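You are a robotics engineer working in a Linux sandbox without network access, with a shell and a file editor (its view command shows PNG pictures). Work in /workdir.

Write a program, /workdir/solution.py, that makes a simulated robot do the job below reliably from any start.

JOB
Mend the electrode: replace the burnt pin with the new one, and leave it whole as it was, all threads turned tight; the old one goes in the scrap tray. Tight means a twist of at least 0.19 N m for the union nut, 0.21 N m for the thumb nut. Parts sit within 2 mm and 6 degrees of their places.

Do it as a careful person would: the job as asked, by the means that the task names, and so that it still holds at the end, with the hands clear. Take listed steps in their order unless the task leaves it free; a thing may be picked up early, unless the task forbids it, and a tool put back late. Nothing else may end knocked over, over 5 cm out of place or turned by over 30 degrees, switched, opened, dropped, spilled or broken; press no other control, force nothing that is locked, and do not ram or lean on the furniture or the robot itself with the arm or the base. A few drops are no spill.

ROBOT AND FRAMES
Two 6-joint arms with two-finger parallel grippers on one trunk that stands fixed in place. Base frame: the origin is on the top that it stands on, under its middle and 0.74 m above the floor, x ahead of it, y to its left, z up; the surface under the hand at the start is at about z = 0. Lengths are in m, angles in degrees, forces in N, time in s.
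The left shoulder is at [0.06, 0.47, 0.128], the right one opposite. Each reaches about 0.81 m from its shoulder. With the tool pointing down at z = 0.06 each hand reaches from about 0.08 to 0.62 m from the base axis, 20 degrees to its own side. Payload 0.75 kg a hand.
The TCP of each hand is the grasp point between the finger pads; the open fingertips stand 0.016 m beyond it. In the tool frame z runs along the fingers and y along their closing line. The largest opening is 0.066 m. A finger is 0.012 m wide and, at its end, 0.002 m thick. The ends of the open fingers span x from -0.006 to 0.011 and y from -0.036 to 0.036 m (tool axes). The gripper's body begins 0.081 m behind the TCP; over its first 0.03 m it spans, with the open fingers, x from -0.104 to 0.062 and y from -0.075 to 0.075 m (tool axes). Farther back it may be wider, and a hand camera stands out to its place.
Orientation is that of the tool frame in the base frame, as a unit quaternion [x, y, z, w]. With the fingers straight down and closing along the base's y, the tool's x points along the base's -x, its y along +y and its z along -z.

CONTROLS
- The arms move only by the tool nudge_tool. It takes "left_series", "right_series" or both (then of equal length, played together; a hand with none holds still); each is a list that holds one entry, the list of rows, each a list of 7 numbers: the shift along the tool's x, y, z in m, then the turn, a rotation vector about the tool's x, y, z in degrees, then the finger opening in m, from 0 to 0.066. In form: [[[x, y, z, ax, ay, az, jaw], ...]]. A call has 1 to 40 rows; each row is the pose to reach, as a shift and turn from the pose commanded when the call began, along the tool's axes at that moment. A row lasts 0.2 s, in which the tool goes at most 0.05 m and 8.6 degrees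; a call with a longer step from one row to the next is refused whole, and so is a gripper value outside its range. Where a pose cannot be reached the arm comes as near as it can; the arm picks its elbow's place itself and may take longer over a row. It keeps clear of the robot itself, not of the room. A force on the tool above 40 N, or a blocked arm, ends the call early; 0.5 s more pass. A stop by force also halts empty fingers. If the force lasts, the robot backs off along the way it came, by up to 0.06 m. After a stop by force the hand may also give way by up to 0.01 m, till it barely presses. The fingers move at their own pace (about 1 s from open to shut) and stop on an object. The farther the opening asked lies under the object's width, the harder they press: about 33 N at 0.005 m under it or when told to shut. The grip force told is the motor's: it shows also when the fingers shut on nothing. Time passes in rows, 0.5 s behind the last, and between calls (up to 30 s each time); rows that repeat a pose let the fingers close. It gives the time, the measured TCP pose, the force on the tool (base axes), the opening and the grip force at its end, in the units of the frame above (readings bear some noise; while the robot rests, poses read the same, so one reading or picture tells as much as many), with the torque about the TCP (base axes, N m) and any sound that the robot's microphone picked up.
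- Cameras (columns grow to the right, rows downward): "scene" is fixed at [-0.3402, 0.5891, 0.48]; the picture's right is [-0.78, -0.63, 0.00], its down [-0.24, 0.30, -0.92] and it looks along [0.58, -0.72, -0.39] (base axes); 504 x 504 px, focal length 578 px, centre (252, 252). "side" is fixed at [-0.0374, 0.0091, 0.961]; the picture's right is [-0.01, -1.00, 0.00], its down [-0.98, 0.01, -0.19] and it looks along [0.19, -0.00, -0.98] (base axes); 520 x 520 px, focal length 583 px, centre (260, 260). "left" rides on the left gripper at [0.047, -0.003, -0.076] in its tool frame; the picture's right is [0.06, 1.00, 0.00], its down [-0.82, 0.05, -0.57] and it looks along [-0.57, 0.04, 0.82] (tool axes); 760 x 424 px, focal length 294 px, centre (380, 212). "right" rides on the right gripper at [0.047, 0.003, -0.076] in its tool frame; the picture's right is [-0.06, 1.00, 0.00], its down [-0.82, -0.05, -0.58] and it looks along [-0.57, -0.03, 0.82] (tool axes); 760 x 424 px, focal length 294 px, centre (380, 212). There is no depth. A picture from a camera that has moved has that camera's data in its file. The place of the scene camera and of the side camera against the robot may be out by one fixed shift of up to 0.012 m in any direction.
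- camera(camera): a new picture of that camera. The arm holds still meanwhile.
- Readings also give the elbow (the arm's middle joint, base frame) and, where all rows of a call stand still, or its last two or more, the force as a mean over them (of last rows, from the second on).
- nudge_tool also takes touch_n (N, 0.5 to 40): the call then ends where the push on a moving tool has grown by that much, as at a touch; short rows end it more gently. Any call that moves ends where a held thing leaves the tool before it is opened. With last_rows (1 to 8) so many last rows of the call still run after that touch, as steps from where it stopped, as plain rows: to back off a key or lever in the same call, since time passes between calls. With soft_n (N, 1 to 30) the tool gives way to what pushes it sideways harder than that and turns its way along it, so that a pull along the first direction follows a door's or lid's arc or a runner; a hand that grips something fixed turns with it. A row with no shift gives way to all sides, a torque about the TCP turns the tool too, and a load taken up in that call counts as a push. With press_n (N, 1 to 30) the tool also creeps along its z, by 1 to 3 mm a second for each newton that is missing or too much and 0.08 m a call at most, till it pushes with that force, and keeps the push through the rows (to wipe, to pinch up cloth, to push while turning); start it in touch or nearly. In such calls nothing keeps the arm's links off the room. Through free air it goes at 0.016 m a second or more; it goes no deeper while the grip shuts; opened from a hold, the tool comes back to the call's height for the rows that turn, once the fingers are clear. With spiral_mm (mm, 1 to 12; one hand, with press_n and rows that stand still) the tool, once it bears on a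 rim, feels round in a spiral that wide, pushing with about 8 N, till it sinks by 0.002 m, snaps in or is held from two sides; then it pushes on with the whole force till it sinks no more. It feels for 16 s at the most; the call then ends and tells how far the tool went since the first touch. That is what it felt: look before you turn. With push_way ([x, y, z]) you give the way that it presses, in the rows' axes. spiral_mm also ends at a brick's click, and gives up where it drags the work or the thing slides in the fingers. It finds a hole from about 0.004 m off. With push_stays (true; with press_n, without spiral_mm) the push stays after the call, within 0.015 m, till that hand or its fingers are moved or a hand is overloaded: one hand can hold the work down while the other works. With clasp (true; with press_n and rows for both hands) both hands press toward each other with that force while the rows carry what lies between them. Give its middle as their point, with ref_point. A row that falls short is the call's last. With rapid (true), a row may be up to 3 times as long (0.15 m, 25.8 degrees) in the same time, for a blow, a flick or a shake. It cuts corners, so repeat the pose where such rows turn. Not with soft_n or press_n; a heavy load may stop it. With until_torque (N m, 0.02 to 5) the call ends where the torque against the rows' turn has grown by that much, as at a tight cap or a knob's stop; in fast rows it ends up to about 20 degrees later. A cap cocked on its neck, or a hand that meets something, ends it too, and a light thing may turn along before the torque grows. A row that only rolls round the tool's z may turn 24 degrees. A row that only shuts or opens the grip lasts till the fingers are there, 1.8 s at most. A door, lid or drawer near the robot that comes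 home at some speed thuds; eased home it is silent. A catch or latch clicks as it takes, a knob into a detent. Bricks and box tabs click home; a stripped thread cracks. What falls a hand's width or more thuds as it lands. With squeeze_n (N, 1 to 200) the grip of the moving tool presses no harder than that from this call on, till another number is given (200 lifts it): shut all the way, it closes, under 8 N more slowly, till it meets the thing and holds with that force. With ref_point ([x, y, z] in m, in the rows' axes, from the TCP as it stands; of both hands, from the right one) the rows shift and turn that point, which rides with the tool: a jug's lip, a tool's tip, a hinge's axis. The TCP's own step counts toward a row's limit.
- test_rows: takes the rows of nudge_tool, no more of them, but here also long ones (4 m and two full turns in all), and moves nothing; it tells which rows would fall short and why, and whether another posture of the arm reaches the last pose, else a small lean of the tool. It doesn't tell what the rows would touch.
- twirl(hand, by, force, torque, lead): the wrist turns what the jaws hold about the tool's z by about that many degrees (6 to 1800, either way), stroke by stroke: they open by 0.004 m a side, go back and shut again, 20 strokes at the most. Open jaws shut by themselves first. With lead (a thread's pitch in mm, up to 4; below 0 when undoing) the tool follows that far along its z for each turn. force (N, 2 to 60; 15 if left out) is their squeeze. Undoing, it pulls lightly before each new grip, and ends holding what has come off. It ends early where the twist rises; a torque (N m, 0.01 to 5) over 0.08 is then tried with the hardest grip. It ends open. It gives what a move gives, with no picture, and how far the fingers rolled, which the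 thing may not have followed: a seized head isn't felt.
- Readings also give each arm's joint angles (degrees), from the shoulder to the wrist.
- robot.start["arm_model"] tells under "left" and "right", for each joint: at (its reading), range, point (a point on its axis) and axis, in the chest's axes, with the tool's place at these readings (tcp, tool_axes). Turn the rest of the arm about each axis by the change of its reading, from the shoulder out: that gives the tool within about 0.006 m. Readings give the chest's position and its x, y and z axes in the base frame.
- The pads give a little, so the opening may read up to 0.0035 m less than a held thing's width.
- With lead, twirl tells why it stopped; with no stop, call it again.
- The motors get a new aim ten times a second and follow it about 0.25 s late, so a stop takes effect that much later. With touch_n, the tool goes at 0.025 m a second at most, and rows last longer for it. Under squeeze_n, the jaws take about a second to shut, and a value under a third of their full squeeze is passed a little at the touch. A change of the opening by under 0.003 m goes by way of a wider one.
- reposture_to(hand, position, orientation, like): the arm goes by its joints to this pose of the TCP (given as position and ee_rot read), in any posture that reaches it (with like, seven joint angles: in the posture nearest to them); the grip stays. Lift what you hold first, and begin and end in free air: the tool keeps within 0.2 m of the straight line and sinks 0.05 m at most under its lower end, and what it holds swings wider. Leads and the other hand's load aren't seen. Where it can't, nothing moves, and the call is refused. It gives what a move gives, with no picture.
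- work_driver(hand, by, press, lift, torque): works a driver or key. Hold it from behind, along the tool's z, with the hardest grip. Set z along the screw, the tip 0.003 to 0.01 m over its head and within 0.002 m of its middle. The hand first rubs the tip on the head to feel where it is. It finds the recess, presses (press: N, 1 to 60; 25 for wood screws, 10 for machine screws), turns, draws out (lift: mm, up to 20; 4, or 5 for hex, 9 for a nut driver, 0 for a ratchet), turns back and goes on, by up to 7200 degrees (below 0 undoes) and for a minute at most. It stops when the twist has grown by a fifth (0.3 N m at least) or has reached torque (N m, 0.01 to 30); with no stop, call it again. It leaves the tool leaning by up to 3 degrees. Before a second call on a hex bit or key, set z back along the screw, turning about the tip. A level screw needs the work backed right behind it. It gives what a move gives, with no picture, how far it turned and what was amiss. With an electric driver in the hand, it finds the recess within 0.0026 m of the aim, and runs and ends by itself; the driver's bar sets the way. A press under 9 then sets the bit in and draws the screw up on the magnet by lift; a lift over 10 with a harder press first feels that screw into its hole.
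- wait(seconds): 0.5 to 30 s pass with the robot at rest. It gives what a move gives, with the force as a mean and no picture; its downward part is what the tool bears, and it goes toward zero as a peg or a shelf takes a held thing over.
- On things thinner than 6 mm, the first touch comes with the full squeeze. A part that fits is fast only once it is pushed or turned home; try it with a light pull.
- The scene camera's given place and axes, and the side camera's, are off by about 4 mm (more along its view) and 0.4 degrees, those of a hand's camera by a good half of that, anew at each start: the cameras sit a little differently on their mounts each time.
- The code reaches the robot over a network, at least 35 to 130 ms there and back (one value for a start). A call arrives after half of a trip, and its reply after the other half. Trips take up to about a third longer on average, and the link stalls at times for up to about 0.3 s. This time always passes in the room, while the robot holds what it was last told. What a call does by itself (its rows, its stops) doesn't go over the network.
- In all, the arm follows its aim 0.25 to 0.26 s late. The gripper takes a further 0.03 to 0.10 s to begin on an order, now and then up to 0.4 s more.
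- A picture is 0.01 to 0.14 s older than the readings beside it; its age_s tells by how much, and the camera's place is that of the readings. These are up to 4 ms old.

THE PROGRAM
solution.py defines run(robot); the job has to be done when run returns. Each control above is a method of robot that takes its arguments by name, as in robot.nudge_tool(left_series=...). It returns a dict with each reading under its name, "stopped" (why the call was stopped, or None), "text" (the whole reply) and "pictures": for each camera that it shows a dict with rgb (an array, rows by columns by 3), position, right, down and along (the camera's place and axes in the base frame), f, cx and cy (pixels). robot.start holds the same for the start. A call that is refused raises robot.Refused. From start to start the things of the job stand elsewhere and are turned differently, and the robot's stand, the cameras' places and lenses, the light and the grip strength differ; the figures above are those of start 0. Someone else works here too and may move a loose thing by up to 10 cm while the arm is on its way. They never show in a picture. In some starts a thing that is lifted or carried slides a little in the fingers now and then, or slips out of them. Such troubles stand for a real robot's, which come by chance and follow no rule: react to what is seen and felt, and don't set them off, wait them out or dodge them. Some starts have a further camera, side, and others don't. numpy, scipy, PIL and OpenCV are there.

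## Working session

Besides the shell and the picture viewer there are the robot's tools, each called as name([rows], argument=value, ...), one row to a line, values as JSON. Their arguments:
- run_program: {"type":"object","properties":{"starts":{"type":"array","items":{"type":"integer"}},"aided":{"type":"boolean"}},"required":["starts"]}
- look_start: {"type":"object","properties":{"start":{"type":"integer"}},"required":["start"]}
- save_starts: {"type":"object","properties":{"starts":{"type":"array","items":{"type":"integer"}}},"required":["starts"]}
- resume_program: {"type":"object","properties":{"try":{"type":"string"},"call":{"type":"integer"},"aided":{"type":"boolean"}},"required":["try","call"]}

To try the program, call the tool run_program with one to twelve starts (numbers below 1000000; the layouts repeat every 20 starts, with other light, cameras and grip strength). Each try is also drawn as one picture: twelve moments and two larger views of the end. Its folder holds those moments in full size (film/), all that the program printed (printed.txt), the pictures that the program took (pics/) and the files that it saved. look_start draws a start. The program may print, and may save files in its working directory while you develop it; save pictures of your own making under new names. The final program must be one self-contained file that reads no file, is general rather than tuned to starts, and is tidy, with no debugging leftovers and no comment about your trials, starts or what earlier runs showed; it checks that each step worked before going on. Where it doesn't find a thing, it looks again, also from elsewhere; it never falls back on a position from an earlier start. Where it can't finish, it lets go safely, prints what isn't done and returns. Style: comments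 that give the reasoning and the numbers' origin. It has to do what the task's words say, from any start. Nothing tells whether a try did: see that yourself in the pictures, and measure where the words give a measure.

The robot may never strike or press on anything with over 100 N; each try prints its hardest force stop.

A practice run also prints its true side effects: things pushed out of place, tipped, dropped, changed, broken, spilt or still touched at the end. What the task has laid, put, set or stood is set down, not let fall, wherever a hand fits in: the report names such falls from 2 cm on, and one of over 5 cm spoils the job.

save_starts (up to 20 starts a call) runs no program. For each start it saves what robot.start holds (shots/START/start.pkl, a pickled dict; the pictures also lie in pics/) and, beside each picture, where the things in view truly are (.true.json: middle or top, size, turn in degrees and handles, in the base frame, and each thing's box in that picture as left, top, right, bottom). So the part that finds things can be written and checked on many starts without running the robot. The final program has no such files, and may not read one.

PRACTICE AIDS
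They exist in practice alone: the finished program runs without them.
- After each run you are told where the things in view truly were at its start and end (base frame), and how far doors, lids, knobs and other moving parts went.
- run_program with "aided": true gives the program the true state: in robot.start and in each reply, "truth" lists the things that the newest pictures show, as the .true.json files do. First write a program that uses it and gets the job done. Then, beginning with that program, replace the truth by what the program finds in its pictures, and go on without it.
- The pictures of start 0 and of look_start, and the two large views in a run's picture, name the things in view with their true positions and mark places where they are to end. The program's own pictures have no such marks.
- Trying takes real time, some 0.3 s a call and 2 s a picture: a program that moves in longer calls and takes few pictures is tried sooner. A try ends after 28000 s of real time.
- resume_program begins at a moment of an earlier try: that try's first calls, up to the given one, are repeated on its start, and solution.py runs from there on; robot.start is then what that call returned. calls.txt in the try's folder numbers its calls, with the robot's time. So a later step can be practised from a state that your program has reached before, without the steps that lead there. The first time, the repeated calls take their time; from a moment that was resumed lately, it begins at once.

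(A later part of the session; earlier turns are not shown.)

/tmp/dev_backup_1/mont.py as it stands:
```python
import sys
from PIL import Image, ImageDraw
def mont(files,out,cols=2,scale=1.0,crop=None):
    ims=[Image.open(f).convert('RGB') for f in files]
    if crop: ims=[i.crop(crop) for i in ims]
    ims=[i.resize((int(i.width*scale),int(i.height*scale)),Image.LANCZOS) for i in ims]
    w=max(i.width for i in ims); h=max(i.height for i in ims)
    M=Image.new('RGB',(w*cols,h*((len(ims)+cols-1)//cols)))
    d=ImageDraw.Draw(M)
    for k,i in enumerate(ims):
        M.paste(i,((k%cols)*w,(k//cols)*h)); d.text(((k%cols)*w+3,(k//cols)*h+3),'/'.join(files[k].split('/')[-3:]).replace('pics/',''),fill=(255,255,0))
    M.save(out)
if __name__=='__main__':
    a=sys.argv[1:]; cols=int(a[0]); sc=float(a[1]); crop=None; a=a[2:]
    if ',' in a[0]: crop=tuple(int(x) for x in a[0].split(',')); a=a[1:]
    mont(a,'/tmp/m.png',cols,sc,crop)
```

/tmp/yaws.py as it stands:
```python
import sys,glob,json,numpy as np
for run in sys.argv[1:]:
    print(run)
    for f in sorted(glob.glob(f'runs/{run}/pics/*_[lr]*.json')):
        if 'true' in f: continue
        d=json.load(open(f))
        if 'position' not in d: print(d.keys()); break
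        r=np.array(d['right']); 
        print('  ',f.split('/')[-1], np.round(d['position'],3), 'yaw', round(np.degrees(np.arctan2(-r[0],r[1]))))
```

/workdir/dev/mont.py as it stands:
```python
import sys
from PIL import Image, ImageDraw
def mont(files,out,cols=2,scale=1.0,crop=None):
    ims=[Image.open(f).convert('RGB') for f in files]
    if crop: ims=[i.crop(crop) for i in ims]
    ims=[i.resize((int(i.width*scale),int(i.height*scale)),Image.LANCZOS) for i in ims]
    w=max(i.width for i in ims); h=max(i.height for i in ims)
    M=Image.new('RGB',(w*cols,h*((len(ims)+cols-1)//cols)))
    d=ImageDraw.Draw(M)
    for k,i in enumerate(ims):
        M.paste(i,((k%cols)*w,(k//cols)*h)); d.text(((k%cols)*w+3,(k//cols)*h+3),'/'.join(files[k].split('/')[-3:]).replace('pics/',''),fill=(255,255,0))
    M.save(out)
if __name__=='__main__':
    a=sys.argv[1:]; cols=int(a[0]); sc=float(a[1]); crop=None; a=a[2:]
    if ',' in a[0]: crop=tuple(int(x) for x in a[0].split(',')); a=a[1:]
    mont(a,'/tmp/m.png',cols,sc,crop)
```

View /workdir/runs/049_start245/film.png

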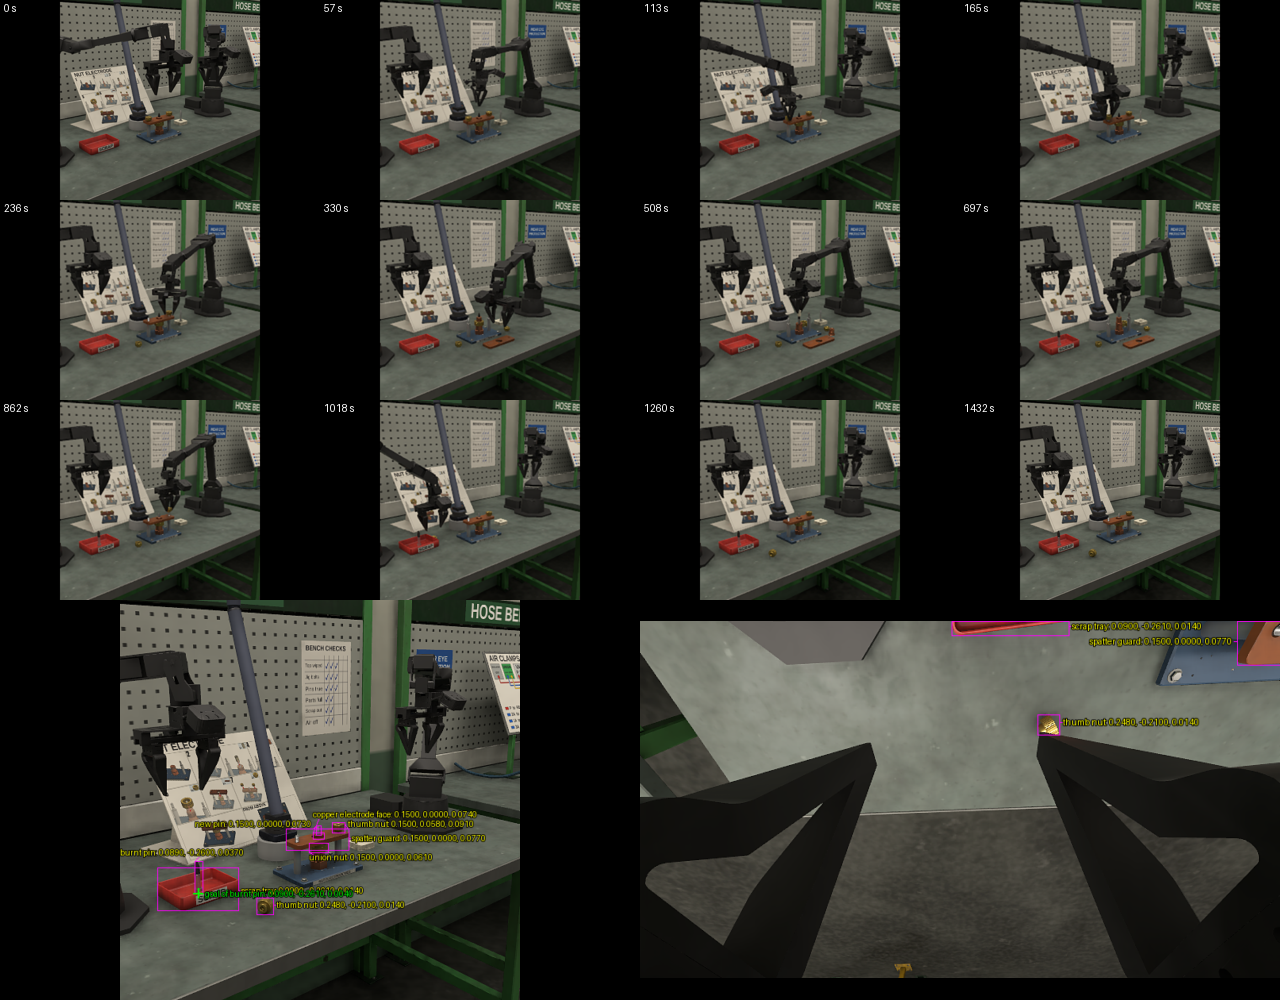

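View /workdir/runs/049_start250/film.png

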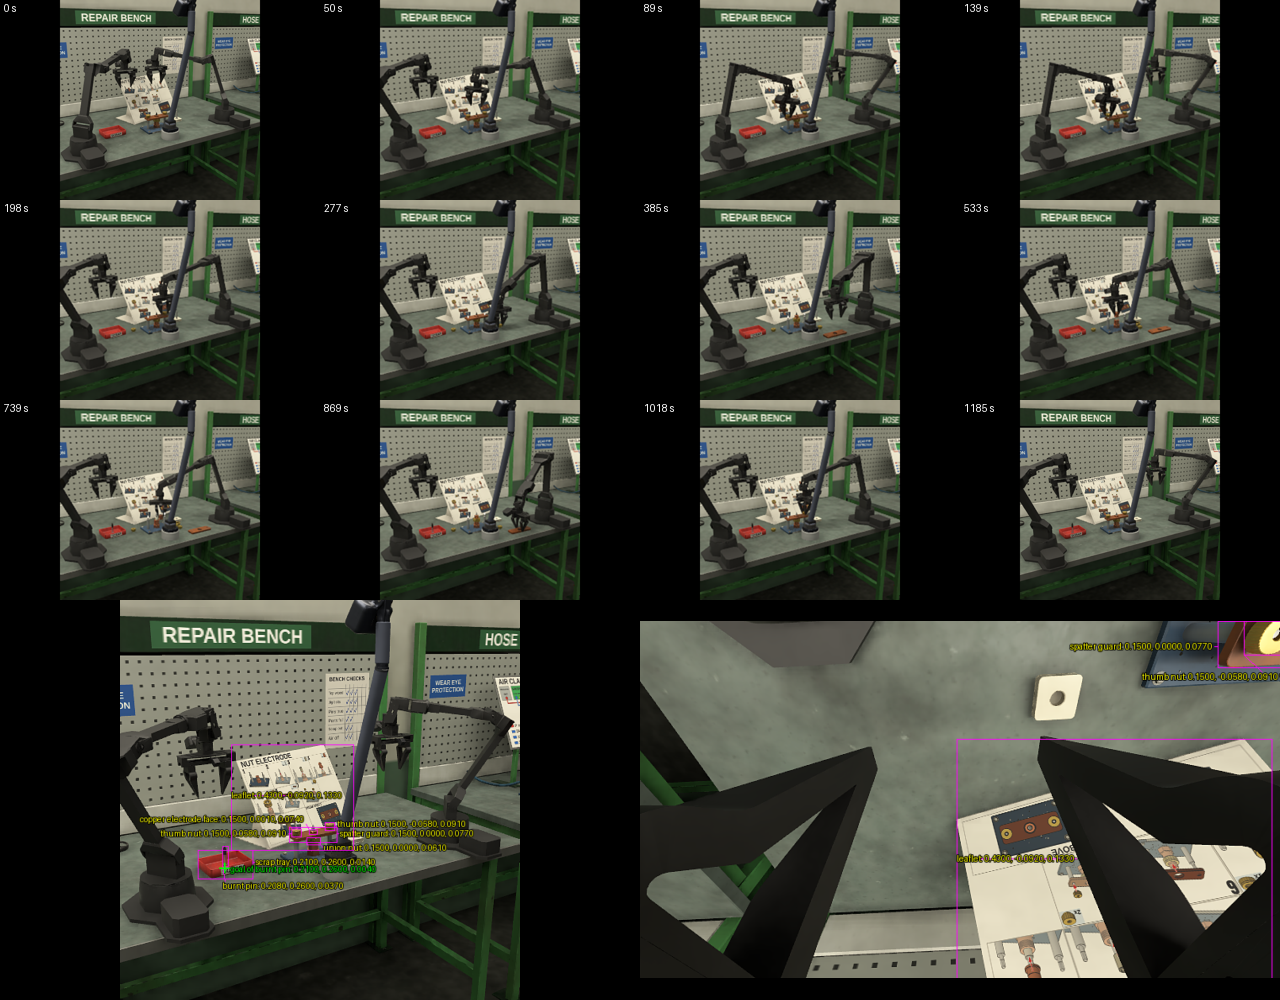

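View /workdir/runs/049_start242/film.png

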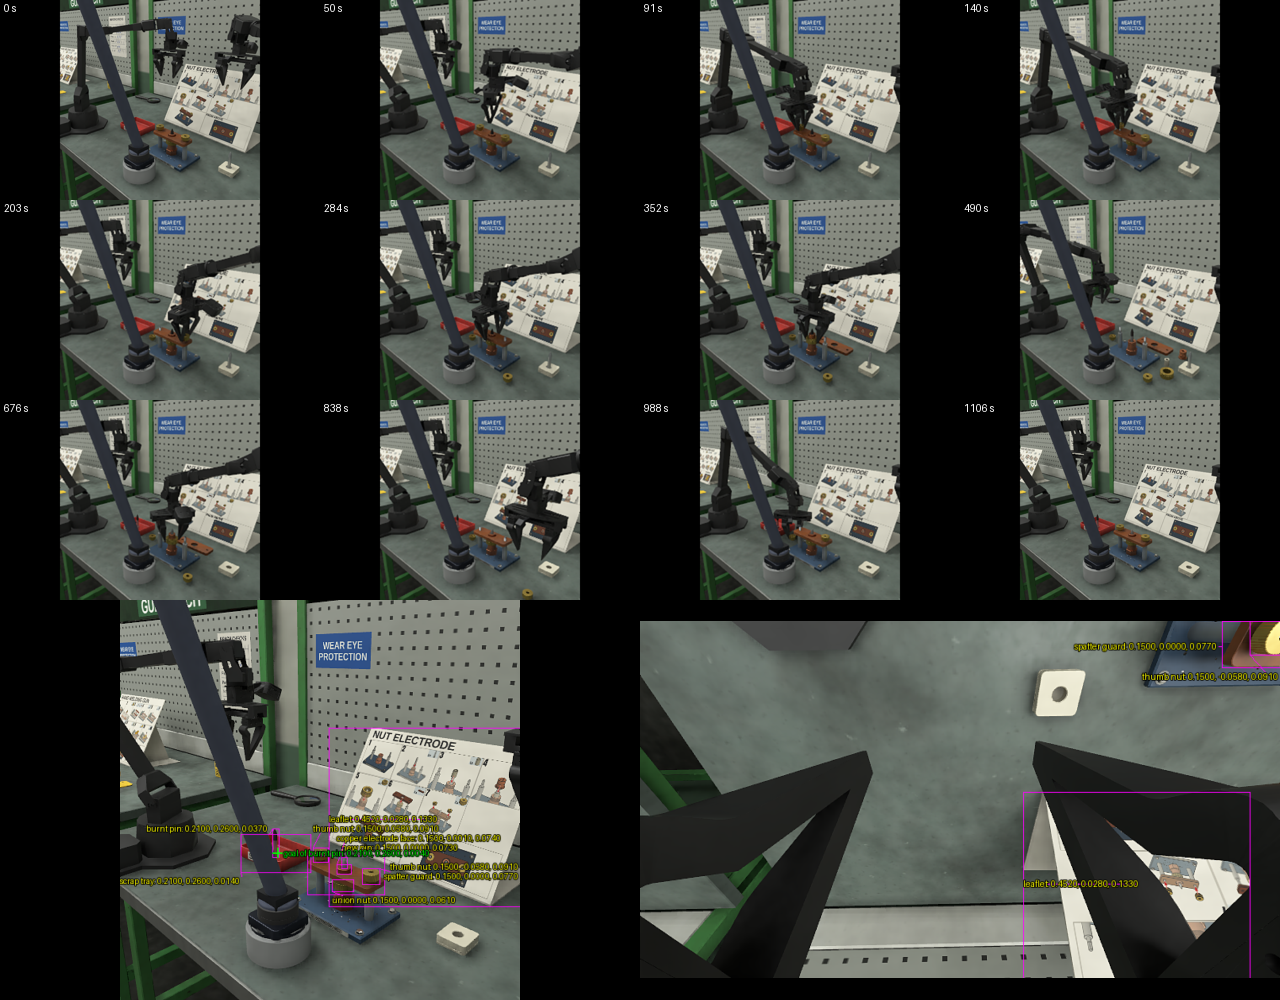

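```bash
cd /workdir; cmp solution.py runs/049_start242/solution.py && echo "solution.py is the tested file"; awk 'length>120' solution.py | wc -l; grep -n -i -E "spy|truth|open\(|pickle|trial|debug|earlier run" solution.py; python3 /tmp/yaws.py 049_start245 | tail -42 | head -24
```

```text
solution.py is the tested file
0
   533_right.json [ 0.203 -0.207  0.145] yaw -4
   535_right.json [ 0.237 -0.258  0.145] yaw 76
   537_right.json [ 0.244 -0.254  0.223] yaw 86
   540_right.json [ 0.114 -0.207  0.225] yaw -4
   542_right.json [ 0.244 -0.345  0.225] yaw 86
   544_right.json [ 0.293 -0.204  0.227] yaw -5
   546_right.json [ 0.245 -0.165  0.226] yaw 85
   548_right.json [ 0.025 -0.208  0.224] yaw -4
   550_right.json [ 0.246 -0.434  0.224] yaw 85
   552_right.json [ 0.245 -0.076  0.226] yaw 85
   554_right.json [-0.064 -0.209  0.222] yaw -4
   556_right.json [ 0.245 -0.522  0.221] yaw 85
   559_left.json [0.248 0.114 0.226] yaw -86
   564_right.json [ 0.202 -0.204  0.226] yaw -4
   566_right.json [ 0.202 -0.208  0.145] yaw -4
   568_right.json [ 0.238 -0.258  0.144] yaw 76
   570_right.json [ 0.245 -0.255  0.223] yaw 86
   572_right.json [ 0.114 -0.206  0.225] yaw -4
   574_right.json [ 0.244 -0.346  0.226] yaw 86
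   576_right.json [ 0.292 -0.205  0.227] yaw -5
   578_right.json [ 0.246 -0.164  0.227] yaw 85
   580_right.json [ 0.024 -0.207  0.224] yaw -4
   582_right.json [ 0.246 -0.433  0.224] yaw 86
   584_right.json [ 0.246 -0.075  0.226] yaw 85
```

```bash
cd /workdir && P=runs/049_start245/pics; python3 dev/mont.py 3 1.6 230,40,530,310 $P/533_right.png $P/535_right.png $P/537_right.png $P/564_right.png $P/566_right.png $P/568_right.png; python3 /tmp/yaws.py 049_start245 | tail -80 | head -40
```

```text
   345_left.json [0.023 0.089 0.096] yaw 34
   349_left.json [0.112 0.001 0.218] yaw 3
   382_left.json [0.11  0.002 0.194] yaw 4
   384_left.json [0.266 0.06  0.142] yaw -87
   387_left.json [0.266 0.06  0.095] yaw -87
   391_left.json [0.152 0.05  0.209] yaw -88
   402_left.json [0.153 0.049 0.213] yaw -87
   404_left.json [0.15  0.121 0.141] yaw 34
   412_left.json [0.152 0.119 0.097] yaw 34
   416_left.json [0.112 0.059 0.21 ] yaw 4
   453_left.json [0.111 0.06  0.224] yaw 4
   457_right.json [ 0.15  -0.115  0.139] yaw -34
   459_right.json [ 0.152 -0.113  0.094] yaw -35
   466_right.json [ 0.104 -0.056  0.223] yaw -4
   468_right.json [ 0.141 -0.106  0.222] yaw 75
   470_right.json [ 0.105 -0.057  0.227] yaw -4
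   472_right.json [ 0.148 -0.108  0.226] yaw 86
   474_right.json [ 0.016 -0.058  0.225] yaw -5
   477_right.json [ 0.022 -0.176  0.14 ] yaw -4
   479_right.json [ 0.054 -0.228  0.14 ] yaw 76
   481_right.json [ 0.062 -0.228  0.141] yaw 86
   491_right.json [ 0.258 -0.223  0.129] yaw -63
   497_right.json [ 0.203 -0.206  0.226] yaw -5
   499_right.json [ 0.203 -0.209  0.144] yaw -5
   501_right.json [ 0.236 -0.258  0.143] yaw 76
   503_right.json [ 0.244 -0.259  0.145] yaw 85
   505_right.json [ 0.246 -0.255  0.225] yaw 86
   507_right.json [ 0.112 -0.209  0.226] yaw -4
   509_right.json [ 0.245 -0.345  0.226] yaw 86
   511_right.json [ 0.292 -0.204  0.227] yaw -4
   513_right.json [ 0.245 -0.165  0.227] yaw 85
   516_right.json [ 0.025 -0.209  0.223] yaw -4
   518_right.json [ 0.245 -0.433  0.224] yaw 86
   520_right.json [ 0.247 -0.074  0.227] yaw 85
   522_right.json [-0.066 -0.209  0.224] yaw -5
   524_right.json [ 0.248 -0.521  0.222] yaw 86
   527_left.json [0.247 0.112 0.226] yaw -86
   531_right.json [ 0.202 -0.206  0.225] yaw -4
   533_right.json [ 0.203 -0.207  0.145] yaw -4
   535_right.json [ 0.237 -0.258  0.145] yaw 76
```

View /tmp/m.png

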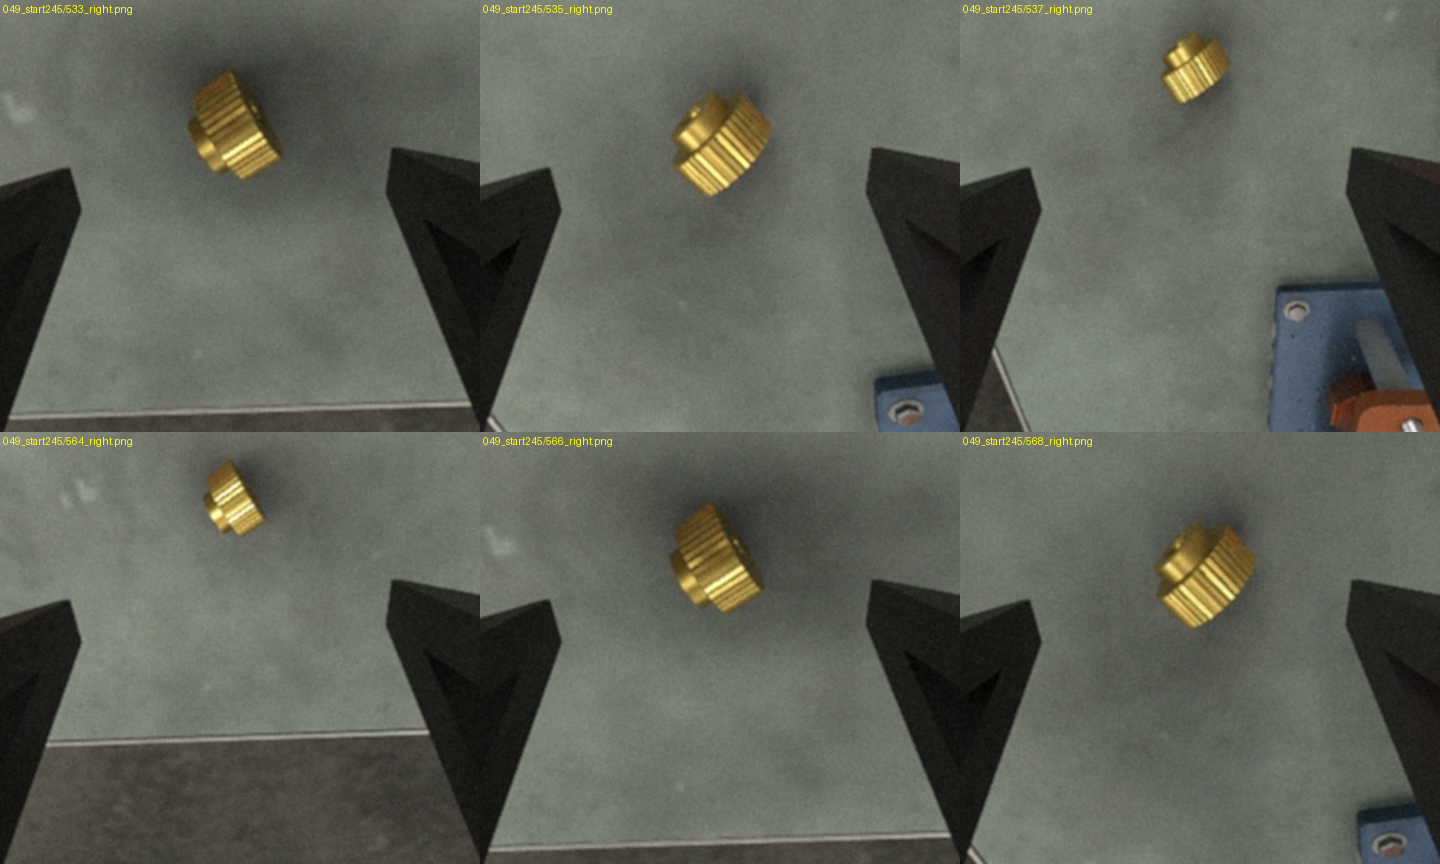

